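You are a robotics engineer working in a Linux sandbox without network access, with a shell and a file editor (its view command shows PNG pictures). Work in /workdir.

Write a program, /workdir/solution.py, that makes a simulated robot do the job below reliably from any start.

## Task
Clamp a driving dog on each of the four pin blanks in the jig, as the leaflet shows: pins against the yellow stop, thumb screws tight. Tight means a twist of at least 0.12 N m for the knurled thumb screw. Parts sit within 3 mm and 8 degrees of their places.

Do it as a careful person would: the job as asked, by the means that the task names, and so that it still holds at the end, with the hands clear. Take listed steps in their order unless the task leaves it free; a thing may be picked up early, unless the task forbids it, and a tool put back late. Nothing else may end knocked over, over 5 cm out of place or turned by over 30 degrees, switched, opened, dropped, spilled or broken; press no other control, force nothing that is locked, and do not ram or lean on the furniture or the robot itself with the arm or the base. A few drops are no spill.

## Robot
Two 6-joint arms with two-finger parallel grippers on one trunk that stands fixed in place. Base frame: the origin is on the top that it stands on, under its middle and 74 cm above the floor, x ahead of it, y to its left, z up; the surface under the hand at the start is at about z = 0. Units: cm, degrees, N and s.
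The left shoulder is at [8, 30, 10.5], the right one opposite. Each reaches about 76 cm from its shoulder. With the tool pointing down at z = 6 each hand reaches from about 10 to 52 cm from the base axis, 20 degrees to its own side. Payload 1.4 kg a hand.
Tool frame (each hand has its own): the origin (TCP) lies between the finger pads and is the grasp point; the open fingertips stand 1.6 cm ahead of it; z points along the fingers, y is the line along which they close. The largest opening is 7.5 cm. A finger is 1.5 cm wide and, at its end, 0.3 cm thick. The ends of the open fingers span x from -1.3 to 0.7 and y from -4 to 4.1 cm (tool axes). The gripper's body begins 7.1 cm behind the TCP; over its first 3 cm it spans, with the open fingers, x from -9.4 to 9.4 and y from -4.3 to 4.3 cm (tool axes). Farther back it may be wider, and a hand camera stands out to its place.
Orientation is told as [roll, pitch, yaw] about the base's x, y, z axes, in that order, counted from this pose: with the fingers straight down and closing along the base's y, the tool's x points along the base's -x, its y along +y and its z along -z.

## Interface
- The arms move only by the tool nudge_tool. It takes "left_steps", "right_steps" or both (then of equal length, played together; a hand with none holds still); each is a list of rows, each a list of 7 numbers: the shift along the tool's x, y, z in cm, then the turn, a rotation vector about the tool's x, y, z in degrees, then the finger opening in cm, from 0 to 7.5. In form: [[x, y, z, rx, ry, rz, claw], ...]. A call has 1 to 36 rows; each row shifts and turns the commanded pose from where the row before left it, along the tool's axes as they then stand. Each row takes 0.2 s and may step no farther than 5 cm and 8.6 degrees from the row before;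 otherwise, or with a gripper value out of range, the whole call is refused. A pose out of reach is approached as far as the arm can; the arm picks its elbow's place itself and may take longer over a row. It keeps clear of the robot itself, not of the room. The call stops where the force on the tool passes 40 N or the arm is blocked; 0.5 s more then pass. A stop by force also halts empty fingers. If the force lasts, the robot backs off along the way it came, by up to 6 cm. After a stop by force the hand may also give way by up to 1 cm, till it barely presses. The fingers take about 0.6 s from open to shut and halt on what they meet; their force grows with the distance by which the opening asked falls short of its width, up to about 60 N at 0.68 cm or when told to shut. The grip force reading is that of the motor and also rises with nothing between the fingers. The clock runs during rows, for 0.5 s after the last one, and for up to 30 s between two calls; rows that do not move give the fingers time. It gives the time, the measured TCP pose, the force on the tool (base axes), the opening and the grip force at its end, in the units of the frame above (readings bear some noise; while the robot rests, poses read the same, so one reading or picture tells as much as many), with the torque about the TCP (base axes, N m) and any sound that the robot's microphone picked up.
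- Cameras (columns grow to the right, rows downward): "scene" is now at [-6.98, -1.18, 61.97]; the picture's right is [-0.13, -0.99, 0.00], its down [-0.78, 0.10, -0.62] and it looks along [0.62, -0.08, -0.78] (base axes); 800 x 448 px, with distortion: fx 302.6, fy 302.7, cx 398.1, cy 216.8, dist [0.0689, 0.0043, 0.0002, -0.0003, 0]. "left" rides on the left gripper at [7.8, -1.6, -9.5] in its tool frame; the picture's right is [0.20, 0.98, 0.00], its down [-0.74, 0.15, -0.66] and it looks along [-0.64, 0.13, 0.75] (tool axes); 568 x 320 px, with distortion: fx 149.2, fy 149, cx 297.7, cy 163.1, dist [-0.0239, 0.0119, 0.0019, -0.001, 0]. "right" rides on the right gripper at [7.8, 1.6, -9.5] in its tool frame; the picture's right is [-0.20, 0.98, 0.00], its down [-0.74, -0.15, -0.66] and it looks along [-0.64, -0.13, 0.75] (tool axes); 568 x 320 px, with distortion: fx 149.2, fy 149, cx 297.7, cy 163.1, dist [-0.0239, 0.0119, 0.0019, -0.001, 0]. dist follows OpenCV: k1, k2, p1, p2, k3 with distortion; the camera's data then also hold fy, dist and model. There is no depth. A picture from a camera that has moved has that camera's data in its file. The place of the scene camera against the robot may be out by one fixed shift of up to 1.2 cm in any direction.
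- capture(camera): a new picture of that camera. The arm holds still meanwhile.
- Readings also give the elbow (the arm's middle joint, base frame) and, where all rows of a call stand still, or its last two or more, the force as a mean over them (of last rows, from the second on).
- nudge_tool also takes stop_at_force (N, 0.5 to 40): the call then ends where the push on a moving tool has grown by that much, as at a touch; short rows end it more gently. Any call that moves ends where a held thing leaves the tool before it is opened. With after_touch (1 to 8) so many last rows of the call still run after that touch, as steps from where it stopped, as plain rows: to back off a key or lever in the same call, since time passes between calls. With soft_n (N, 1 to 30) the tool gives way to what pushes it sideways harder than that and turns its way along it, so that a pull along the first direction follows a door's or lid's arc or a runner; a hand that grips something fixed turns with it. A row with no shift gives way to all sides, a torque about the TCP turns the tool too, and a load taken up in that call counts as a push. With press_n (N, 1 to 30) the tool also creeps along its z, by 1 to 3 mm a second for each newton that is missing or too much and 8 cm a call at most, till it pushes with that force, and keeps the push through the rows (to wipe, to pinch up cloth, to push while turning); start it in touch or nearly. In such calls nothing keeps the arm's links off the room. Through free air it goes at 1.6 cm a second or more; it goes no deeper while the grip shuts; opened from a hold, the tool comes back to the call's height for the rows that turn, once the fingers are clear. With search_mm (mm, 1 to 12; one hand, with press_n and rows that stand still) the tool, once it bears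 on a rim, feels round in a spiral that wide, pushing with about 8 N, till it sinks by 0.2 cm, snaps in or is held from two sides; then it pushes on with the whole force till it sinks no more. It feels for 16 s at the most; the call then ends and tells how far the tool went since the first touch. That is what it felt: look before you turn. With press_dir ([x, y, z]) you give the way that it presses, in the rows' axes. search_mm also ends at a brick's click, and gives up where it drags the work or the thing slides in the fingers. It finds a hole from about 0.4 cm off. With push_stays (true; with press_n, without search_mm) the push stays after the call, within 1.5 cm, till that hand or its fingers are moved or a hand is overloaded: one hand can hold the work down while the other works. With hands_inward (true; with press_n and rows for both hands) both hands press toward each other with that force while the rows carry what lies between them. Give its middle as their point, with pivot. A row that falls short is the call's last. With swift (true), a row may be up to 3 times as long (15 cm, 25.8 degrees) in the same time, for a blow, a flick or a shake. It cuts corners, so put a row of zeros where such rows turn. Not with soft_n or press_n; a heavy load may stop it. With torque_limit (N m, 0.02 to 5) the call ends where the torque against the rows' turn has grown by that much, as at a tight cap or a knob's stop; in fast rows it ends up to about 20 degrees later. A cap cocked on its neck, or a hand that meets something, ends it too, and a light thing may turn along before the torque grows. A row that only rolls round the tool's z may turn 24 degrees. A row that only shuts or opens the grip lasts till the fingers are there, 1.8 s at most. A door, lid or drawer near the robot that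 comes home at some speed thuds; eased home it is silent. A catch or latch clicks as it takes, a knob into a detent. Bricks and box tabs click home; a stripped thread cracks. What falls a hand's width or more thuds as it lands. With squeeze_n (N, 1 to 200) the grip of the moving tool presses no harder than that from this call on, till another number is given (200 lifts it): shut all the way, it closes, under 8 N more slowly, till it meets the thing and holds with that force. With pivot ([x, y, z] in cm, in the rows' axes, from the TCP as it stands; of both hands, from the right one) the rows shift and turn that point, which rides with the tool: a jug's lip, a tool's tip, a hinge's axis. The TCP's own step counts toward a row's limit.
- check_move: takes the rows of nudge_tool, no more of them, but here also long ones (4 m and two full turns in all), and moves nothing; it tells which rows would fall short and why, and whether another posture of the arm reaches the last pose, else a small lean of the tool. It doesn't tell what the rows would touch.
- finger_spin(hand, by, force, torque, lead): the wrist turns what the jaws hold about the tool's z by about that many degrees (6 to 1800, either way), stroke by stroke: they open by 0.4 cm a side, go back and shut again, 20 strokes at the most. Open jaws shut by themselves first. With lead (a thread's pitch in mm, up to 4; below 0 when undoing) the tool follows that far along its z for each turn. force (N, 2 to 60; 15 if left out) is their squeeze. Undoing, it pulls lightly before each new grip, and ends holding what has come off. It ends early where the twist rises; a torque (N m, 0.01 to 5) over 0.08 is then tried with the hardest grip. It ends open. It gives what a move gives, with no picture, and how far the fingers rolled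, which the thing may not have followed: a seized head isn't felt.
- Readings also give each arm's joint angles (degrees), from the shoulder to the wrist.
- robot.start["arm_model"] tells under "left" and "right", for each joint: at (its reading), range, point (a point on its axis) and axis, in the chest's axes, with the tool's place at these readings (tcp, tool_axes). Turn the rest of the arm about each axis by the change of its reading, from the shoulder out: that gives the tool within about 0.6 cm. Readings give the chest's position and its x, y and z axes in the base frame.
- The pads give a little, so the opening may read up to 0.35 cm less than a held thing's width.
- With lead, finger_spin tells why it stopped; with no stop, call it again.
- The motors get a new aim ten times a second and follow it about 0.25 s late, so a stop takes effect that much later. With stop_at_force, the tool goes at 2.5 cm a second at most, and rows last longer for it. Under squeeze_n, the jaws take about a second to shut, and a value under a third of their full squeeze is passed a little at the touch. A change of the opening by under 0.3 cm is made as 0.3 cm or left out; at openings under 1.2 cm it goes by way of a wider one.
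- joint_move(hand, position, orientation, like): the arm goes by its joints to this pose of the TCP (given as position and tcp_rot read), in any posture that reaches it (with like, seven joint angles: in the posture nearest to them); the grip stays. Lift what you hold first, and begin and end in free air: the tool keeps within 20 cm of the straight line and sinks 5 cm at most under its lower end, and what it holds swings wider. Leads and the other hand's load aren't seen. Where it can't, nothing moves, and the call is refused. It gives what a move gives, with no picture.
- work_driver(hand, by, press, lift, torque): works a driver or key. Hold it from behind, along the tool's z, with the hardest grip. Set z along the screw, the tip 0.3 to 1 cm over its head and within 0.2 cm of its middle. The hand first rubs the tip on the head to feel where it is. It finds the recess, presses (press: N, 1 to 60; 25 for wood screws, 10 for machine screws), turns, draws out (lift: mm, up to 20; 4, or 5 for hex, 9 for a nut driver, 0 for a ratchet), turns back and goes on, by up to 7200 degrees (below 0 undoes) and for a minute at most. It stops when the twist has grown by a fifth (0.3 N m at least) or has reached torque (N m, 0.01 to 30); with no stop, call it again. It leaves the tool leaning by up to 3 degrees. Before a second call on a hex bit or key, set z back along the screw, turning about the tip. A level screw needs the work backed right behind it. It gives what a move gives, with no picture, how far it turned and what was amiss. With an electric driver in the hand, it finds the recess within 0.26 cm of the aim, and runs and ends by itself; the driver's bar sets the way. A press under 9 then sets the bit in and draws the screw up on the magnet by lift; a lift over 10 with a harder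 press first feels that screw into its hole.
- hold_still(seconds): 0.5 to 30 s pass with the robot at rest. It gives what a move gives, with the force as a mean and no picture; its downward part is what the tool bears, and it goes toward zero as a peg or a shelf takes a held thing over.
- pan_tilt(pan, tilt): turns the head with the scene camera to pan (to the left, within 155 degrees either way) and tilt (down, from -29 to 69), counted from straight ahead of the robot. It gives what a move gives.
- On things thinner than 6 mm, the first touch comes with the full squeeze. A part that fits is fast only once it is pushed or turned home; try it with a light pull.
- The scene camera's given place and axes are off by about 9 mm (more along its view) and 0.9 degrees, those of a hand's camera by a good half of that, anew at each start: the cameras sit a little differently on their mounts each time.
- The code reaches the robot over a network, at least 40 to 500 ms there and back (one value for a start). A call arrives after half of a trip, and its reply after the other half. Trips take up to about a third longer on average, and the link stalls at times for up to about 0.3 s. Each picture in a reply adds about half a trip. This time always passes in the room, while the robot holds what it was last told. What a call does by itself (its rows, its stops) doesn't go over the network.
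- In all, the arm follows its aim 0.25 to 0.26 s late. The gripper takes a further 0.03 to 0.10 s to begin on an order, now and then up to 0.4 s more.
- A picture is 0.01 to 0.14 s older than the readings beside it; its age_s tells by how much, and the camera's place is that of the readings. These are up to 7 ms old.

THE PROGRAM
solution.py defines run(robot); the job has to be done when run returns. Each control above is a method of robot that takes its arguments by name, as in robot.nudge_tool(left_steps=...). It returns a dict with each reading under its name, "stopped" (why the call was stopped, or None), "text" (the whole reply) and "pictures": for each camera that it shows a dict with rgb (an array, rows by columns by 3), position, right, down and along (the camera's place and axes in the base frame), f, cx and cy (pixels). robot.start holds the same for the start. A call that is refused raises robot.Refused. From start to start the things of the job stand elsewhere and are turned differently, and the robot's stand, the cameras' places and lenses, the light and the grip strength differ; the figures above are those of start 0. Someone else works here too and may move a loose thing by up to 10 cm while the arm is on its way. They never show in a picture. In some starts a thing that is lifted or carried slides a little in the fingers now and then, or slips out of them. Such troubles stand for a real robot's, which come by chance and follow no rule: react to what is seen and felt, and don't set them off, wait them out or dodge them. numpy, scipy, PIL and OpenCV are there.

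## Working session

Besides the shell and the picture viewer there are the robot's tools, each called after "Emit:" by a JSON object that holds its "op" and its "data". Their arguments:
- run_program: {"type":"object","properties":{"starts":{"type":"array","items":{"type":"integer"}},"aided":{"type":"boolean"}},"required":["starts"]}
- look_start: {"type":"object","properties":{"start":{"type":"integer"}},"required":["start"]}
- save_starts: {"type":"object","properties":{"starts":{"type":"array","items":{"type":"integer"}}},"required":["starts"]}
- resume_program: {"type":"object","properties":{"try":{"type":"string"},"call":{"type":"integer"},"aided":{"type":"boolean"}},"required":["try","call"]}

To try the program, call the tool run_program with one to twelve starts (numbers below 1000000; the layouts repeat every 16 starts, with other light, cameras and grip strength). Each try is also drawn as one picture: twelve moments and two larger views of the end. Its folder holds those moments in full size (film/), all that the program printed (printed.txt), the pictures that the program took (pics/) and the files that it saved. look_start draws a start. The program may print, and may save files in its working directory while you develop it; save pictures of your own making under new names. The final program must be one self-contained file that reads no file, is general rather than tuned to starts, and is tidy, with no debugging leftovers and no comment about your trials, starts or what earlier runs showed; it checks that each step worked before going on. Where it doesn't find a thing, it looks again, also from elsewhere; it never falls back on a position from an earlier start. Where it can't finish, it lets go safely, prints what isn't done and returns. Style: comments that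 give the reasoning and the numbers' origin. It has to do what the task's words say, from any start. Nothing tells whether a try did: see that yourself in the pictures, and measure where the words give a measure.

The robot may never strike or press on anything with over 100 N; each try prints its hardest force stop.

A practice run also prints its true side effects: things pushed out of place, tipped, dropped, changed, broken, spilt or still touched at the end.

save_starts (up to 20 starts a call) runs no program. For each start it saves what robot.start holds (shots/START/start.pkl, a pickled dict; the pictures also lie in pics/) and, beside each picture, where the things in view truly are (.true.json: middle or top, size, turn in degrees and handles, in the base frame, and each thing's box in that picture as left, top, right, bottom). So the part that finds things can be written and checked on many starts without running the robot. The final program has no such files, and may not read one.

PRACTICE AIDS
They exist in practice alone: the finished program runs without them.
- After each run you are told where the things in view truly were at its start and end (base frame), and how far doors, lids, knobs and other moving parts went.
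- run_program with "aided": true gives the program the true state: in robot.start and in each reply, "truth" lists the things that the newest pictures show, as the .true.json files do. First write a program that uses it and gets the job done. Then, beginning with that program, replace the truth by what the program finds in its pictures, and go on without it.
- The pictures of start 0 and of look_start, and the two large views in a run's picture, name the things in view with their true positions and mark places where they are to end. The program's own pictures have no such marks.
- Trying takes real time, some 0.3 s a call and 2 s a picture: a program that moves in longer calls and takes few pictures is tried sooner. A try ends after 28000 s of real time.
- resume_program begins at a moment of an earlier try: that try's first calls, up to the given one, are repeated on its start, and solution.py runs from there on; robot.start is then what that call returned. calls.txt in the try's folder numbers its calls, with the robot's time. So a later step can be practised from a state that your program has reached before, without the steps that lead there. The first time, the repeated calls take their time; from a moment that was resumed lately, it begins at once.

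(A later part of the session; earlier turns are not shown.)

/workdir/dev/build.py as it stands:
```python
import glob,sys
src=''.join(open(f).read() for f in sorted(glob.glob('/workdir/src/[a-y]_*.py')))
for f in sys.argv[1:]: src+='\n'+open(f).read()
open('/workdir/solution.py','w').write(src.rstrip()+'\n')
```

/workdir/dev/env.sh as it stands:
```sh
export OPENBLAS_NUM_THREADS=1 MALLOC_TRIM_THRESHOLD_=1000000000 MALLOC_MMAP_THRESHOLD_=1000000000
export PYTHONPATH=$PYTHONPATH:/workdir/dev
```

```bash
cd /workdir; cat src/m_job.py src/n_run.py
```

```text
# ----------------------------------------------------------------------------------- the job

# Where each part is let go at a station: the dog seated; the pin in the V blocks, 4 mm short of
# its dog; the screw on the start of the thread, which lies 7.7 mm down in the boss.
THREAD_DEPTH = .77
ON_THREAD = shift(z=BOSS_TOP + SHANK - THREAD_DEPTH)
TARGETS = {'dog': shift(0, 0, AXIS_HEIGHT), 'pin': shift(-1.1 - PIN_HALF, 0, AXIS_HEIGHT),
           'screw': shift(0, 0, AXIS_HEIGHT) @ ON_THREAD}
SCREWED_HOME = AXIS_HEIGHT + PIN_RADIUS + SHANK  # the head's height with the tip on the pin
PITCH, SWING_STEP = .1, 8  # cm a turn; degrees a row
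SETTLED = (.04, .04, .02, 1.5, 1, 1.5)  # a dog's play in its hole and between its cheeks


class Job(Handler):
    def __init__(self, robot):
        super().__init__(robot)
        self.fitted = {kind: {} for kind in STORES}  # the part at each station
        self.done = {kind: set() for kind in STORES}  # the stations at which it passed its check
        self.errand, self.drawn, self.failures = None, False, 0

    def whim(self, shape):
        """Random costs that grow with each failure, so that a retry goes another way."""
        return self.failures * self.dice.uniform(0, 2, shape)

    def costs(self, arm, options, turns, place, path, skip=()):
        """The cost of each grip with a part at a place, and the turn that goes with it."""
        cost = np.zeros((len(options), len(turns)))
        for opening in {option[2] for option in options}:
            chosen = [k for k, option in enumerate(options) if option[2] == opening]
            holds = np.array([options[k][0] for k in chosen])
            cost[chosen] = grasp_costs(Room(self, arm, opening, skip, alone=True), place, turns, holds, path)
        return cost.min(1), cost.argmin(1)

    def takes(self, part, options):
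        """For each arm, the cost of lifting a part with each grip, and the twin that goes with it."""
        lifted = shift(z=LIFTS[part.kind]) @ part.pose()
        return [self.costs(arm, options, twins(part.kind), part.pose(), [lifted], [part]) for arm in self.arms]

    def gives(self, kind, options):
        """For each open station and each arm, the cost of putting a part in with each grip."""
        places = [self.jig.pose() @ shift(y=y) @ TARGETS[kind] for y in STATIONS if y not in self.fitted[kind]]
        return np.array([[self.costs(arm, options, twins(kind), place, place @ self.way_in(kind, place))
                          for arm in self.arms] for place in places])

    def plan(self, parts):
        """Pairs parts with the open stations; returns a grasp and a station for the first pair."""
        kind = parts[0].kind
        stations = [y for y in STATIONS if y not in self.fitted[kind]]
        options = grips(kind, parts[0].parent is self.belief)
        takes, gives = np.array([self.takes(part, options) for part in parts]), self.gives(kind, options)
        total = takes[:, None, :, 0] + gives[None, :, :, 0] + [option[3] for option in options]
        total += self.whim(total.shape)
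        least = np.minimum(total.min((2, 3)), 99)
        # Hard stations come first, while there is room, and hard parts last, when there is room.
        i, j = min(zip(*linear_sum_assignment(least)),
                   key=lambda p: least[p] + takes[p[0], :, 0].min() - 2 * min(gives[p[1], :, 0].min(), 20))
        if least[i, j] == 99:
            return None
        side, k = np.unravel_index(total[i, j].argmin(), total.shape[2:])
        return Grasp(self.arms[side], parts[i], options[k], twins(kind)[int(takes[i, side, 1, k])][0]), stations[j]

    def place(self, grasp, station):
        """Puts the held part in at a station."""
        part, kind = grasp.part, grasp.part.kind
        seat = shift(y=station) @ TARGETS[kind]
        if kind == 'dog':
            self.insert(grasp, self.jig, seat, RAIL_TOP + TAIL - AXIS_HEIGHT)
            spread = SETTLED
        elif kind == 'pin':
            self.lay(grasp, self.jig, seat)
            seat, spread = self.lying(part, station)
        else:
            self.insert(grasp, self.fitted['dog'][station], ON_THREAD, THREAD_DEPTH)
            spread = (.07, .07, .08, 1.5, 1.5, 0)
        self.fitted[kind][station] = part
        # A black screw over the dark jig may not show; the grip that turns it will feel it.
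        if not self.let_go(grasp, self.jig, seat, spread) and kind != 'screw':
            raise Missing(part)

    def lying(self, pin, station):
        """The pin as it will lie in the V blocks once it is let go."""
        along = min((inv(self.jig.pose()) @ pin.pose())[0, 3], STOP_FACE - PIN_HALF)
        return shift(along, station, AXIS_HEIGHT), (.2, .01, .01, 0, .05, .05)

    def sliding_grasp(self, arms, pin):
        """The best hold for pushing a pin on, and the stroke for which the V blocks leave it room."""
        leans = np.arange(-50, 51, 10)
        # The holds are shallow, since a finger is narrowest at its end.
        holds, extra = np.array([DOWNWARD @ turn(y=lean) @ shift(.1, 0, -1.2) for lean in leans]), (leans / 35) ** 2
        turns = [(shift(x - pin.local()[0, 3]) @ twin, cost)
                 for x in np.arange(-9, -6.5, .25) for twin, cost in twins('pin')]
        for stroke, spare in ((2.4, .3), (1.6, .3), (1.2, .15)):
            for arm in arms:
                room = Room(self, arm, 2.3, [pin], alone=True)
                cost = extra[:, None] + sum(grasp_costs(room, pin.pose() @ shift(x), turns, holds, spare=spare)
                                            for x in (0, stroke))
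                k, j = np.unravel_index((cost + self.whim(cost.shape)).argmin(), cost.shape)
                if np.isfinite(cost[k, j]):
                    return Grasp(arm, pin, (holds[k], 2 * PIN_RADIUS, 2.3), turns[j][0]), stroke
        raise Trouble('there is no room to slide the pin')

    def nearest_first(self, part):
        return sorted(self.arms, key=lambda arm: norm((arm.pose() - part.pose())[:3, 3]))

    def push_home(self, station):
        """Slides a pin through its dog, in strokes, till it is seen against the stop.

        The last stroke aims up to 2 cm too far, which the soft wrist turns into a push of 4 N.
        The fingers open with that push still on, so that they cannot draw the pin back.
        """
        pin, short = self.fitted['pin'][station], np.inf
        for _ in range(6):
            # Its ends are seen to 1.5 mm or so, but a stroke that began within 6 mm leaves no doubt.
            began, short = short, self.short_of_stop(pin)
            if short < (.15 if began > .6 else .4):
                pin.nominal = shift(short) @ pin.nominal
                return
            grasp, stroke = self.sliding_grasp(self.nearest_first(pin), pin)
            arm = grasp.arm
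            self.make_room(arm, pin.pose()[:3, 3])
            self.reach(grasp)
            # Pressed into the Vs it would jam, so the hold is light and the stroke rises a little.
            start = pin.pose() @ grasp.hold
            end = frame(self.jig.pose()[:3, :3] @ (stroke, 0, .12)) @ start
            self.clasp(grasp, 9)
            arm.move(arm.solve(line(start, end, 9)), hold=2, free=False)
            self.let_go(grasp, self.jig, *self.lying(pin, station))
        raise Trouble('the pin does not reach the stop')

    @staticmethod
    def short_of_stop(pin):
        return STOP_FACE - PIN_HALF - pin.local()[0, 3]

    def turning_grasp(self, arms, screw):
        """The hold that lets a hand swing farthest round a screw, and the turns along that swing."""
        turns = [(turn(z=-yaw), 0) for yaw in range(0, 720, SWING_STEP)]  # clockwise from above, twice round
        leans = np.arange(-45, 46, 5)
        holds = np.array([DOWNWARD @ turn(y=lean) @ shift(.1, 0, -1.1) for lean in leans])
        low = screw.pose() @ shift(z=SCREWED_HOME - screw.local()[2, 3])
        best = 0, None
        for arm in arms:
            room = Room(self, arm, 3.6, [screw], alone=True)
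            fine = np.isfinite(grasp_costs(room, low, turns, holds, [shift(z=1) @ low], .3, 2))
            postures = arm.solve(low @ np.array([t for t, _ in turns]) @ holds[:, None])
            # Near a stretched elbow, or past a joint's limit, a small turn needs a large move.
            fine[:, 1:] &= abs(np.diff(postures, axis=1)).max(2) < 11
            for hold, lean, row in zip(holds, leans, fine):
                run = 0
                for k, clear in enumerate(row):
                    run = (run + 1) * clear
                    worth = min(run, 25) / (1 + ((lean + 5) / 30) ** 2) + self.whim(())
                    if run > 3 and worth > best[0]:
                        best = worth, (arm, hold, np.array([t for t, _ in turns[k + 1 - run:k + 1]]))
            if best[0] > 8:
                break
        if not best[1]:
            raise Trouble('there is no room to turn the screw')
        arm, hold, swing = best[1]
        spare = max(len(swing) - 25, 0) // 2
        swing = swing[spare:spare + 25]
        return Grasp(arm, screw, (hold, 2 * HEAD_RADIUS, 3.6), swing[0]), swing @ hold

    def stroke(self, grasp, swing):
        """Turns a screw through one swing and comes back. Returns the twist felt, or inf at a stop."""
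        arm = grasp.arm
        sinking = np.array([shift(z=-PITCH * k * SWING_STEP / 360) for k in range(len(swing))])
        path = arm.solve(grasp.part.pose() @ sinking @ swing)
        self.squeeze(grasp, 30)
        try:
            arm.glide(path[1:], 1.15, free=False, torque_limit=.22)
            twist = arm.twist
        except Stopped as stop:
            if 'torque' not in str(stop) and 'held thing' not in str(stop):
                raise
            twist = np.inf
        arm.open(grasp.opening)
        arm.glide(path[norm(path - arm.angles()).argmin()::-1], 1.15)
        return twist

    def tighten(self, station):
        """Turns a screw, stroke by stroke, till it is down on the pin and twice turns hard.

        The pads pass on 0.013 N m for each newton of squeeze, so 30 N gives up to 0.4 N m. The
        running thread takes under 0.05 N m; a stroke ends at 0.22, nearly twice what is asked for.
        """
        screw, pin = self.fitted['screw'][station], self.fitted['pin'][station]
        grasp, swing = self.turning_grasp(self.nearest_first(screw), screw)
        arm = grasp.arm
        self.make_room(arm, screw.pose()[:3, 3])
        self.reach(grasp)
        pin.loosen((.1, 0, 0, 0, 0, 0))
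        self.see_part(self.look(arm), pin, (.5, 0, 0, 0, 0, 0))
        if self.short_of_stop(pin) > .25:
            self.done['pin'].discard(station)
            raise Trouble('a pin has come away from the stop')
        twists, firm = [], 0
        for _ in range(int(12 * 360 / SWING_STEP / len(swing))):  # it takes six turns
            twists.append(self.stroke(grasp, swing))
            sunk = min(PITCH * len(swing) * SWING_STEP / 360, max(screw.local()[2, 3] - SCREWED_HOME, 0))
            screw.nominal = shift(z=-sunk * (twists[-1] < np.inf)) @ screw.nominal
            screw.loosen((0, 0, .07, 0, 0, 0))
            self.see_part(self.look(arm), screw)
            idle = min(*twists, abs(arm.twist) + .1)
            firm = firm + 1 if twists[-1] > idle + .18 else 0
            if firm == 2:
                break
        arm.straight(arm.behind(arm.pose()))
        self.see_part(self.look(arm), screw)
        if firm < 2 or screw.local()[2, 3] > SCREWED_HOME + .2:
            raise Trouble('the screw is not tight on its pin')

    def draw_closer(self):
        """Drags the pin rest toward the nearer arm and turns its pins that way.

        3 cm and 20 degrees stay well within the 5 cm and 30 degrees that count as out of place.
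        """
        rest = self.stores['pin']
        arm = min(self.arms, key=lambda arm: norm(arm.chain.base - rest.pose()[:3, 3]))
        x, y = unit(apply(inv(rest.pose()), arm.chain.base)[:2])
        drag = shift(3 * x, 3 * y) @ turn(z=np.clip(np.degrees(np.arctan(-x / y)), -20, 20))
        leans = np.arange(-60, 61, 10)
        holds = np.array([DOWNWARD @ turn(y=lean) @ shift(.1, 0, -.9) for lean in leans])
        # It is held by the top of a rail, high enough to clear the crosspieces.
        turns = [(shift(along, side * 4.215, 2) @ turn(z=yaw), 0)
                 for along in (-6.3, -4.2, -2.1, 0, 2.1, 4.2, 6.3) for side in (-1, 1) for yaw in (0, 180)]
        room = Room(self, arm, 3, [rest], alone=True)
        cost = (leans[:, None] / 35) ** 2 + sum(
            grasp_costs(room, place, turns, holds, spare=.8) for place in (rest.pose(), rest.pose() @ drag))
        k, j = np.unravel_index(cost.argmin(), cost.shape)
        if not np.isfinite(cost[k, j]):
            raise Trouble('the pin rest is out of reach')
        grasp = Grasp(arm, rest, (holds[k], 1.57, 3), turns[j][0])
        self.make_room(arm, rest.pose()[:3, 3])
        self.reach(grasp)
        goal, self.drawn = rest.pose() @ drag, True
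        self.squeeze(grasp, 35)
        arm.straight(goal @ grasp.hold, .15, free=False)
        arm.relax()
        self.let_go(grasp, self.belief, rest.local() @ drag, ON_TABLE / 2)

    def errand_for(self, kind):
        parts = [part for part in self.parts[kind] if part.parent is self.stores[kind]]
        errand = self.plan(parts)
        if not errand and kind == 'pin' and not self.drawn:
            self.draw_closer()
            errand = self.plan(parts)
        return errand

    def fetch(self, kind):
        errand = self.errand_for(kind)
        if not errand:
            raise Trouble(f'no arm can bring a {kind} to an open station')
        self.errand = grasp, station = errand
        self.make_room(grasp.arm, grasp.part.pose()[:3, 3], apply(self.jig.pose(), (-5, station, 0)))
        self.take(grasp)

    def fit_next(self, kind):
        """Does what is left to do for one part: fetching it, placing it, driving it home."""
        if self.fitted[kind].keys() == self.done[kind]:
            if not any(arm.held for arm in self.arms):
                self.fetch(kind)
            self.place(*self.errand)
        station = min(self.fitted[kind].keys() - self.done[kind])
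        if kind == 'pin':
            self.push_home(station)
        if kind == 'screw':
            self.tighten(station)
        self.done[kind].add(station)


# ------------------------------------------------------------------------ when a step fails

STORE_DEPTHS = {'dog': 2.4, 'screw': 1.3}  # how deep a part stands in its block


class Supervisor(Finder):
    """Works through the leaflet's steps and mends what goes wrong."""

    def station_of(self, part):
        return next((y for y, fitted in self.fitted[part.kind].items() if fitted is part), None)

    def lose(self, part):
        """Strikes a part off wherever it was. Its last place is kept as a hint."""
        station = self.station_of(part)
        self.fitted[part.kind].pop(station, None)
        self.done[part.kind].discard(station)
        part.put(None, part.pose(), 0)

    def back_off(self, arm):
        """Gets a hand out of the work: upward with a part that it carries, else open and backward."""
        part = arm.held
        if part and self.station_of(part) is not None:  # a pin that was being slid stays in its dog
            part.put(self.jig, *self.lying(part, self.station_of(part)))
        elif part and arm.width < EMPTY:
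            self.lose(part)
        elif part:
            if self.room(arm).clearance(arm.angles()[None])[0] < 1:
                arm.lift(LIFTS[part.kind])
            return
        arm.open(arm.claw or max(arm.width + 1.1, 2.3))
        if self.room(arm).clearance(arm.angles()[None], 3)[0] < 2:
            arm.straight(arm.behind(arm.pose()))

    def put_back(self, grasp):
        """Returns the held part to its store or, failing that, sets it down where it is."""
        arm, part, kind = grasp.arm, grasp.part, grasp.part.kind
        store, seat = self.stores[kind], PLACES[kind][self.parts[kind].index(part)]
        with suppress(Trouble):
            self.make_room(arm, store.pose()[:3, 3])
            if kind == 'pin':
                self.lay(grasp, store, seat)
            else:
                self.insert(grasp, store, seat, STORE_DEPTHS[kind])
            self.let_go(grasp, store, seat, IN_STORE[kind])
        self.back_off(arm)
        if arm.held:
            self.set_down(arm)
            self.back_off(arm)

    def set_down(self, arm):
        """Lowers a held part to whatever lies under it, and lets go."""
        path = arm.solve(line(arm.pose(), shift(z=-arm.pose()[2, 3]) @ arm.pose(), 100))
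        free = np.cumprod((arm.margin(path) > 0) & (self.room(arm).clearance(np.nan_to_num(path)) > .1))
        if free.any():
            arm.glide(path[:free.sum()], .3, free=False)
        self.lose(arm.held)
        arm.open(arm.width + 1.1)

    def recover(self, trouble):
        for arm in self.arms:
            self.back_off(arm)
            arm.loosen(.3)
        thing = getattr(trouble, 'thing', None)
        if thing and thing.kind not in STORES:
            self.seek([thing])
        elif thing:  # one sighting of so small a part may be chance
            sightings = (self.see_part(view, thing, NUDGED) for view in self.close_views(thing, thing.pose()[:3, 3], 3))
            if len(list(islice(filter(None, sightings), 2))) < 2:
                self.lose(thing)
        if any(arm.held for arm in self.arms):
            grasp, station = self.errand
            if self.failures > 1 or station is None:  # a fresh grasp may do better
                self.put_back(grasp)

    def work(self):
        self.survey()
        trouble = None
        for _ in range(50):  # twelve parts, and room for retries
            kinds = [kind for kind in STORES if len(self.done[kind]) < len(STATIONS)]
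            if not kinds or self.failures > 9:
                break
            try:
                if trouble:
                    self.recover(trouble)
                self.fit_next(kinds[0])
                trouble, self.failures = None, 0
            except (Trouble, self.robot.Refused, np.linalg.LinAlgError) as error:
                print(f'Trouble with a {kinds[0]}: {error}')
                trouble, self.failures = error, self.failures + 1

    def finish(self):
        """Leaves the hands empty and clear of the work."""
        for arm in self.arms:
            with suppress(Trouble):
                self.back_off(arm)
                if arm.held:
                    self.put_back(self.errand[0])
            with suppress(Trouble):
                if arm.held:
                    self.set_down(arm)
                self.back_off(arm)
                self.park(arm, [self.heart()])


def run(robot):
    job = Supervisor(robot)
    try:
        job.work()
    except Trouble as trouble:
        print(f'Cannot begin: {trouble}')
    job.finish()
    steps = {'dog': 'dogs seated', 'pin': 'pins against the stop', 'screw': 'screws tight'}
    counts = ', '.join(f'{len(job.done[kind])} of {len(STATIONS)} {text}' for kind, text in steps.items())
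    print('Done:' if all(len(done) == len(STATIONS) for done in job.done.values()) else 'NOT done; only', counts)
```

```bash
cd /workdir; cat src/m_loose.py; cat dev/x11.py; cat dev/x8.py; cat dev/dbg.py
```

```text
# ------------------------------------------------------------------------ parts that have fallen

def all_round(rest, count, span=360):
    return [turn(z=yaw) @ rest for yaw in np.arange(count) * span / count]


def grid(reach, spacing):
    return np.insert(patch(-reach, reach, -reach, reach, spacing), 2, 0, 1)


# How a part comes to rest on a level surface: a dog on its rim and tail, on its face or with its
# tail in a hole; a screw on its side or on its head.
ON_RIM, ON_FACE = shift(z=1.72) @ turn(x=71), shift(z=.69) @ turn(y=90)
ON_SIDE, ON_HEAD = shift(z=HEAD_RADIUS) @ turn(x=90), shift(z=HEAD_HALF) @ turn(x=180)
RESTS = {'dog': all_round(ON_RIM, 15) + all_round(ON_FACE, 12) + all_round(shift(z=2.5), 6, 180),
         'screw': all_round(ON_SIDE, 12) + [ON_HEAD], 'pin': all_round(shift(z=PIN_RADIUS), 24, 180)}
ASTRAY = {'dog': (.5, .5, .5, 12, 12, 12), 'screw': (.5, .5, .5, 12, 12, 12), 'pin': (.7, .7, .7, 5, 5, 5)}
FLAT = np.array([.5, .5, .03, 1, 1, 10])  # in the base's axes: a part that lies flat can only slide and turn
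# How a part is laid down so that it can be taken the right way up. A screw that is tipped from
# its head by more than 58 degrees falls onto its side.
LAID = {'dog': [ON_RIM, ON_FACE], 'screw': [ON_SIDE, shift(z=1.3) @ turn(x=108), ON_HEAD], 'pin': RESTS['pin'][:1]}


class Finder(Job):
    """Finds a part that has fallen, and gets it into a pose from which it can be fitted."""

    def level(self, kind, pose):
        """The height of the highest thing under a part's body."""
        tops, balls = [0], PART_BALLS[kind]
        for thing in (self.jig, *self.stores.values()):
            local = apply(inv(thing.pose()) @ pose, balls[balls[:, 2] == 0, :3])
            for middle, half, _ in thing.shape.bounds:
                size = abs(middle[:3, :3]) @ half
                if (abs(local - middle[:3, 3]) < size)[:, :2].all(1).any():
                    tops.append(middle[2, 3] + size[2])
        return max(tops)

    def settled(self, kind, pose):
        """The nearest pose in which a part lies flat on what is under it, and the spread about that."""
        rest = min(RESTS[kind], key=lambda rest: angle(rest[2, :3], pose[2, :3]))[2]
        pose = pose @ turn(*unit(np.cross(rest[:3], pose[2, :3])) * angle(rest[:3], pose[2, :3]))
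        pose[2, 3] = rest[3] + self.level(kind, pose)
        return pose, steps_in(pose, FLAT)

    def guesses(self, view, part, point):
        """The poses about a point at which a lost part fits one picture best."""
        tiles = point * (1, 1, 0) + grid(16, 4)
        tiles = tiles[(norm(tiles - point) < 17) & view.framed(apply(inv(view.eye.pose()), tiles))]
        starts = [frame(tile + UP * self.level(part.kind, frame(tile) @ rest)) @ rest
                  for tile in tiles for rest in RESTS[part.kind]]
        poses = []
        for fit in view.trawl(part, self.belief, starts, grid(2, .2), ASTRAY[part.kind], 50):
            pose = view.eye.pose() @ fit.pose
            if fit.quality > FOUND and all(norm((pose - other)[:3] @ (1, 0, 1, 1)) > .5 for other in poses):
                poses.append(pose)
        return poses[:12]

    def support(self, views, part, pose, spread):
        """Each picture's count of edges for a part near a pose, beyond chance, and the pose they agree on."""
        for _ in range(2):  # the second round judges the pose that the first has found
            with self.belief.trial(part):
                part.put(self.belief, pose, spread)
                merits = np.zeros(len(views))
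                for k, view in enumerate(views):
                    fit = view.fit([part])
                    merits[k] = (fit.quality - STILL_THERE) * fit.count
                    if merits[k] > 0:
                        view.accept(part, fit)
                pose = part.pose()
        balls = PART_BALLS[part.kind]
        sunk = (apply(pose, balls[:, :3])[:, 2] < .2 * balls[:, 3] - .2).any()
        return merits * (not sunk), pose

    def reseat(self, part, pose):
        """Tells whether a part is in its place at an open station after all, and if so enters it there."""
        kind, local = part.kind, inv(self.jig.pose()) @ pose
        axis = 2 if kind == 'screw' else 0
        for y in set(STATIONS) - self.fitted[kind].keys():
            # A pin may be any way along, and a screw any way down its thread.
            miss = (local - shift(y=y) @ TARGETS[kind])[:3, 3] * (kind != 'pin', 1, .4 if kind == 'screw' else 1)
            if norm(miss) < .35 and abs(local[axis, axis]) > .98 and (kind == 'pin' or local[2, 2] > .98):
                self.fitted[kind][y] = part
                part.put(self.jig, local, NUDGED / 2)
                if kind == 'pin':
                    part.put(self.jig, *self.lying(part, y))
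        return part.known()

    def hunt(self, part):
        """Looks for a lost part about its last place, till three pictures agree on where it lies."""
        kind, hint = part.kind, part.nominal[:3, 3] * (1, 1, 0) + UP
        seats = [self.stores[kind].pose() @ place for place in PLACES[kind]]
        seats += [self.jig.pose() @ shift(y=y) @ TARGETS[kind] for y in STATIONS if y not in self.fitted[kind]]
        views, poses, point = [], [], hint
        for _ in range(5):
            for view in self.close_views(part, point, 2):
                self.see_home(view, self.belief)
                view.shelve(part)
                views = [view, *views[:5]]
                poses += self.guesses(view, part, point)
            judged = sorted((self.support(views, part, pose, ASTRAY[kind]) for pose in poses + seats),
                            key=lambda pair: (norm(pair[1][:3, 3] - hint) / 4) ** 2 - pair[0].sum())
            (merits, pose), poses = judged[0], [pose for _, pose in judged[:10]]
            if (merits > 5).sum() > 2 and merits.sum() > 24:
                if not self.reseat(part, pose):
                    # The pictures tell height and tilt poorly, so it is taken to lie flat if that fits too.
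                    flat, spread = self.settled(kind, pose)
                    lying, flat = self.support(views, part, flat, spread)
                    part.put(self.belief, *(flat, spread / 2) if lying.sum() > .75 * merits.sum() else (pose, NUDGED))
                return
            promising = merits.sum() > 8 and norm(pose[:3, 3] - point) > .5
            point = pose[:3, 3] if promising else apply(frame(hint) @ turn(z=self.dice.uniform(0, 360)), (15, 0, 0))
        part.put(None, frame(hint), 0)
        raise Trouble(f'the {kind} that was lost is not found')

    def free_spots(self, part):
        """Bare spots amid the things and the arms, where there is sure to be table; the nearest first."""
        stands = [self.jig, *self.stores.values()]
        corners = [thing.pose()[:3, 3] for thing in stands] + [arm.chain.base for arm in self.arms]
        spots = self.dice.dirichlet([.4] * len(corners), 300) @ corners * (1, 1, 0)
        free = np.min([norm((spots - arm.chain.base)[:, :2]) - 14 for arm in self.arms], 0)
        for thing in self.things:
            if thing.known() and thing is not part:
                middle, half, _ = thing.shape.hull
                outside = abs(apply(inv(thing.pose() @ middle), spots)) - half
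                free = np.minimum(free, norm(np.maximum(outside, 0)))
        needed = min(norm(PART_BALLS[part.kind][:, :3]).max() + 3, np.sort(free)[-6])
        return sorted(spots[free >= needed], key=lambda spot: norm(spot - part.pose()[:3, 3]))[::3][:8]

    def stopover(self, part):
        """A grasp on a loose part, and a pose on the table to lay it in so that it can then be fitted."""
        kind, options = part.kind, grips(part.kind, True)
        extra = np.array([option[3] for option in options])
        takes, turns = np.array(self.takes(part, options)).transpose(1, 0, 2)
        takes, onward = takes + extra / 9, self.gives(kind, options)[:, :, 0].min(0) + extra
        least, best = np.inf, None
        for spot in self.free_spots(part):
            for seat in [frame(spot) @ pose for rest in LAID[kind] for pose in all_round(rest, 8)]:
                there = np.full(takes.shape, np.inf)
                for side, arm in enumerate(self.arms):
                    # Only the best few grips on either leg are worth trying there.
                    chosen = np.r_[np.argsort(takes[side])[:25], np.argsort(onward[side])[:60]]
                    there[side, chosen] = self.costs(arm, [options[k] for k in chosen], twins(kind), seat,
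                                                     [shift(z=LIFTS[kind]) @ seat], [part])[0]
                side, k = np.unravel_index((takes + there).argmin(), takes.shape)
                cost = (takes + there).min() + min((there + onward).min(), 50) + self.dice.uniform()
                if cost < least:
                    least = cost
                    best = Grasp(self.arms[side], part, options[k], twins(kind)[int(turns[side, k])][0]), seat
            if least < 20:
                break
        if not best:
            raise Trouble(f'the {kind} lies where no hand gets at it')
        return best

    def turn_over(self, part):
        grasp, seat = self.stopover(part)
        self.errand = grasp, None
        self.make_room(grasp.arm, part.pose()[:3, 3], seat[:3, 3])
        self.take(grasp)
        self.lay(grasp, self.belief, seat)
        if not self.let_go(grasp, self.belief, *self.settled(part.kind, seat)):
            raise Missing(part)

    def errand_for(self, kind):
        """A loose part comes first, as it may lie in the way of the others."""
        for part in self.parts[kind]:
            if part.parent is self.belief:
                errand = self.plan([part])
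                for _ in range(3):
                    if not errand:
                        self.turn_over(part)
                        errand = self.plan([part])
                return errand
        return super().errand_for(kind)

    def fit_next(self, kind):
        for part in self.parts[kind]:
            if not part.known():
                self.hunt(part)
        super().fit_next(kind)


# recovery test: one station only; each part is once dropped, or refused twice, or its store is misplaced
def run(robot):
    global STATIONS
    job=Supervisor(robot); job.survey(); job.survey=lambda:None
    rng=np.random.default_rng(int(abs(robot.start['left_position'][0]*100+robot.start['right_position'][1]*1e4)))
    STATIONS=(STATIONS[rng.integers(4)],)
    mode={k:rng.choice(MODES) for k in STORES}; count={k:0 for k in STORES}; print(STATIONS,{k:str(v) for k,v in mode.items()})
    bring,errand_for=Handler.bring,Finder.errand_for
    def ef(s,kind):
        if mode[kind]=='moved' and not count[kind]:
            count[kind]=1; st=s.stores[kind]
            for _ in range(200):
                d=apply(turn(z=rng.uniform(0,360)),(rng.uniform(3,10),0,0)); p=st.pose()[:3,3]+d
                if all(norm((p-o.pose()[:3,3])[:2])>min(norm((st.pose()-o.pose())[:2,3]),20)-1 for o in (s.jig,s.leaflet,*s.stores.values()) if o is not st and o.known()) and 22<min(norm(p-a.chain.base) for a in s.arms)<58: break
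            st.nominal=frame(d)@st.nominal@turn(z=rng.uniform(-15,15)); log('MOVED',kind,d)
        return errand_for(s,kind)
    def br(s,grasp,home,seat,way):
        kind=grasp.part.kind; arm=grasp.arm; part=grasp.part
        if mode[kind]=='back' and count[kind]<2:
            count[kind]+=1; raise Trouble('dev refusal')
        if mode[kind]=='drop' and not count[kind]:
            count[kind]=1; place=home.pose()@seat
            turns=[(t@inv(grasp.twin),c) for t,c in twins(kind)]
            cost=grasp_costs(Room(job,arm,grasp.opening),place,turns,inv(part.local())[None],place@way,-.2)
            path=job.room(arm).route(job.stand_off(arm,place@way[0]@turns[cost.argmin()][0]@inv(part.local())))
            share=rng.choice([.15,.3,.45,.6]); rec=[]
            class Stop(Exception): pass
            def grab(c,**k): rec.extend(c); raise Stop
            arm.send=grab
            try: arm.glide(path)
            except Stop: pass
            del arm.send
            k=max(int(share*(len(rec)-2)),2); rows=[]
            for n,aim in enumerate(arm.chain.tool(np.array(rec[:k+1]))):
                for p in line(arm.aim,aim,int(max(norm(gap(arm.aim,aim).reshape(2,3))/(4.95,8.4)))+1):
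                    row=np.rint(gap(arm.aim,p)*np.repeat((100,10),3))/np.repeat((100,10),3)
                    rows.append([*row.tolist(),0. if n<k-1 else grasp.opening+1]); arm.aim=arm.aim@step(row)
            r=robot.nudge_tool(**{arm.side+'_steps':rows}); arm.read(r); arm.resync(); arm.grip(35)
            log('DROP',kind,share,part.pose()[:3,3]); raise Stopped('dev drop')
        return bring(s,grasp,home,seat,way)
    Handler.bring,Finder.errand_for=br,ef
    job.work(); job.finish(); print(job.done)
run=guarded(run)
run=guarded(run)

# ---- dev hooks
import pickle, time, traceback, os
np.set_printoptions(precision=2,suppress=True,linewidth=200)
_LOG=open('log.txt','w')
def log(*a): print(*a,file=_LOG,flush=True)
_N=[0]; _CUR={}
def _wrap(cls,name,after=None,before=None):
    f=getattr(cls,name)
    def g(self,*a,**k):
        if before: before(self,*a,**k)
        r=f(self,*a,**k)
        if after: after(self,r,*a,**k)
        return r
    setattr(cls,name,g)
def _flush():
    if 'im' in _CUR:
        cv2.imwrite(_CUR['name'],_CUR['im'][::-1,::-1] if _CUR['flip'] else _CUR['im'],[1,85]); _CUR.clear()
def _view(self,v,arm=None,picture=None):
    _flush(); _N[0]+=1
    s=3 if arm else 2
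    _CUR.update(s=s,name=f'v{_N[0]:03d}.jpg',flip=bool(arm),im=cv2.resize(np.clip(v.image[...,::-1]*1.15,0,255).astype(np.uint8),None,fx=s,fy=s,interpolation=cv2.INTER_CUBIC))
    log(f'-- view {_N[0]} {arm.side if arm else "scene"} call {_CALLS[0]}', arm.pose()[:3,3] if arm else '')
_wrap(Bench,'view',_view)
def _paint(view,group,col):
    if 'im' not in _CUR: return
    P,S=view.outline(group,2.5); M=inv(view.eye.pose())@group[0].pose(); s=_CUR['s']
    for u in view.pixels(apply(M,P)):
        cv2.circle(_CUR['im'],tuple(np.rint(((u+.5)*s-.5)*16).astype(int)),13,col,-1,cv2.LINE_AA,4)
_spot=Worker.spot
def spot(self,view,thing,*spreads,group=None,**k):
    was=inv(view.eye.pose())@thing.pose()
    r=_spot(self,view,thing,*spreads,group=group,**k)
    now=inv(view.eye.pose())@thing.pose()
    if r: log(f'   {thing.kind} q={r.quality:.2f} n={r.count} s={r.surprise:.1f} moved',gap(was,now),*(('in jig',(inv(self.jig.pose())@thing.pose())[:3,3],(inv(self.jig.pose())@thing.pose())[:3,2 if thing.kind=='screw' else 0]*57.3) if thing.kind in STORES and thing.parent not in self.stores.values() else ('z',thing.pose()[2,3].round(2))))
    else:
        f=view.fit(group or [thing]); log(f'   {thing.kind} NOT SEEN q={f.quality:.2f} n={f.count} s={f.surprise:.1f}')
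    _paint(view,group or [thing],(0,255,0) if r else (0,0,255))
    return r
Worker.spot=spot
_wrap(Bench,'find',lambda s,r,t,v:log('   find',t.kind,r,t.pose()[:2,3] if t.known() else '',np.degrees(np.arctan2(*t.pose()[1::-1,0])).round(1) if t.known() else ''))
_wrap(Arm,'move',lambda s,r,p,*a,**k:log(f'      move {s.side} n={len(p)} short',r,'q',s.q.round(1),'tw',s.twist,'w',s.width,'lead',s.lead.ravel()) )
_wrap(Arm,'trim',lambda s,r,*a,**k:log(f'   trim left {r:.3f}'))
_wrap(Arm,'grip',lambda s,r,*a,**k:log(f'   grip {r}'))
_wrap(Handler,'probe',lambda s,r,*a,**k:log(f'   ENTER depth {r:.2f}'))
_wrap(Handler,'caught',lambda s,r,*a,**k:log(f'   CAUGHT {r}'))
_wrap(Job,"plan",lambda s,r,*a,**k:r and log(f'PLAN {r[0].part.kind} {s.parts[r[0].part.kind].index(r[0].part)} -> {r[1]} {r[0].arm.side} w={r[0].width} hold',r[0].hold[:3,3],'z',(r[0].part.pose()@r[0].hold)[:3,2]))
_wrap(Job,'turning_grasp',lambda s,r,*a:log('TURN',r[0].arm.side,len(r[1]),'z',r[1][0][:3,2]))
_wrap(Job,'sliding_grasp',lambda s,r,*a:log('SLIDE',r[0].arm.side,'stroke',round(r[1],2),'z',r[0].hold[:3,2]))
_CALLS=[0]; _REC=[]
_wrap(Arm,'send',lambda s,r,c,*a,**k:_REC.append(('send',s.side,np.array(c),np.array(r[s.side+'_joint angles'])[JOINTS],r[s.side+'_ft_force'],r[s.side+'_moment'],r['clock'])))
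_wrap(Arm,'read',lambda s,r,*a:_REC.append(('read',s.side,s.q.copy(),s.reading.copy(),s.held and s.held.kind)))
_wrap(View,'accept',lambda s,r,t,f:_REC.append(('fit',getattr(s.eye.parent,'side',None),t.kind,f.pose,f.weight,f.pull,s.eye.local(),t.pose())))
class Spy:
    def __init__(s,r): s.__dict__['r']=r
    def __getattr__(s,n):
        f=getattr(s.r,n)
        if n in('start','Refused'): return f
        def g(**k):
            _CALLS[0]+=1; r=f(**k)
            if r.get('stopped'): log('STOPPED',r['stopped'])
            t=[l for l in r.get('text','').split('\n') if l and not l.startswith(('clock','left_','right_','chest','head pan','stops so far','left joints allow','right joints allow'))]
            if t and n!='capture': log('   TEXT',' | '.join(t)[:400])
            s.__dict__['last']=r
            return r
        return g
def save(job,name):
    r=job.robot; job.robot=None
    for a in job.arms: a.robot=None
    try: pickle.dump(_state(job),open(name,'wb'))
    finally:
        job.robot=r
        for a in job.arms: a.robot=r
    log('SAVED',name,'call',_CALLS[0])
def _state(job):
    things=[job.overhead.parent,job.overhead]+job.things+[t for a in job.arms for t in (a.eye,a.fingers,a.stand)]
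    objs=[job.belief]+job.arms+things
    ref=lambda o: None if o is None else [k for k,x in enumerate(objs) if x is o][0]
    return dict(start={k:v for k,v in job._start.items()},x=job.belief.x,cov=job.belief.cov,things=[(ref(t.parent),t.nominal) for t in things],
        arms=[{**{k:v for k,v in a.__dict__.items() if isinstance(v,(np.ndarray,float,int))},'held':ref(a.held)} for a in job.arms],
        fitted={k:{y:ref(p) for y,p in d.items()} for k,d in job.fitted.items()},done=job.done,calls=_CALLS[0],drawn=job.drawn,failures=job.failures,
        errand=job.errand and (ref(job.errand[0].arm),ref(job.errand[0].part),{k:v for k,v in job.errand[0].__dict__.items() if k not in('arm','part')},job.errand[1]))
def restore(robot,st):
    class F: start=st['start']
    job=Supervisor(F); job.robot=robot; job._start=st['start']
    things=[job.overhead.parent,job.overhead]+job.things+[t for a in job.arms for t in (a.eye,a.fingers,a.stand)]
    objs=[job.belief]+job.arms+things
    job.belief.x,job.belief.cov=st['x'],st['cov']
    for t,(p,n) in zip(things,st['things']): t.parent,t.nominal=None if p is None else objs[p],n
    for a,d in zip(job.arms,st['arms']):
        a.__dict__.update(d); a.robot=robot; a.held=None if d['held'] is None else objs[d['held']]
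    job.fitted={k:{y:objs[p] for y,p in d.items()} for k,d in st['fitted'].items()}
    _CALLS[0]=st['calls']; job.done=st['done']; job.drawn=st.get('drawn',False); job.failures=st.get('failures',0)
    if st.get('errand'):
        a,p,d,y=st['errand']; g=Grasp.__new__(Grasp); g.__dict__.update(d,arm=objs[a],part=objs[p]); job.errand=g,y
    return job
def guarded(f):
    def run(robot):
        t=time.time()
        try: f(Spy(robot))
        except Exception: log(traceback.format_exc()); print(traceback.format_exc()[-400:])
        pickle.dump(_REC,open('rec.pkl','wb'))
        _flush(); print('calls',_CALLS[0],'views',_N[0],'real',round(time.time()-t),'cpu',round(time.process_time()))
    return run
def _fit_next(s,kind):
    name=f'{kind}{len(s.done[kind])}'+(f'_{s.failures}' if s.failures else '')+'.pkl'
    save(s,name)
_wrap(Finder,'fit_next',before=_fit_next)
_see_held=Handler.see_held
def see_held(s,arm,home,**k):
    import copy
    st=_state(s); st.pop('start'); st=copy.deepcopy(st)
    try: return _see_held(s,arm,home,**k)
    finally:
        if arm.held and arm.held.kind!='pin' and 'pictures' in s.robot.last and arm.side in s.robot.last['pictures']:
            objs=[s.belief]+s.things; os.makedirs('held',exist_ok=True)
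            pickle.dump((st,arm.side,[k for k,o in enumerate(objs) if o is home][0],s.robot.last['pictures'][arm.side],arm.held.local()),open(f'held/{_N[0]:03d}.pkl','wb'))
Handler.see_held=see_held
_wrap(Arm,'resync',before=lambda s:log('   resync'))
def _rec(s,t):
    log('RECOVER',t,[f.name for f in traceback.extract_tb(t.__traceback__) if f.name!='g'][1:]); save(s,f'trouble{_CALLS[0]}.pkl')
_wrap(Supervisor,'recover',before=_rec)
_wrap(Job,'stroke',lambda s,r,*a:log('   STROKE',r))
_init=Supervisor.__init__
def _i(s,robot): _init(s,robot); s._start=robot.start
Supervisor.__init__=_i
_wrap(Finder,'hunt',lambda s,r,p:log('FOUND',p.kind,p.pose()[:3,3],'tilt',angle(p.pose()[:3,0 if p.kind=='pin' else 2],UP).round()),lambda s,p:log('HUNT',p.kind,p.nominal[:3,3]))
_wrap(Finder,'stopover',lambda s,r,p:log('STOPOVER',r[0].arm.side,'w',r[0].width,'z',(p.pose()@r[0].hold)[:3,2],'->',r[1][:3,3],r[1][:3,2]))
_wrap(Supervisor,'put_back',before=lambda s,g:log('PUTBACK'))
_wrap(Supervisor,'set_down',before=lambda s,g:log('SETDOWN'))
```

```bash
cd /workdir; . dev/env.sh; python dev/build.py dev/dbg.py dev/x8.py; wc -l solution.py; python -m pyflakes solution.py 2>&1 | head
```

```text
2529 solution.py
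python3.13: No module named pyflakes
```

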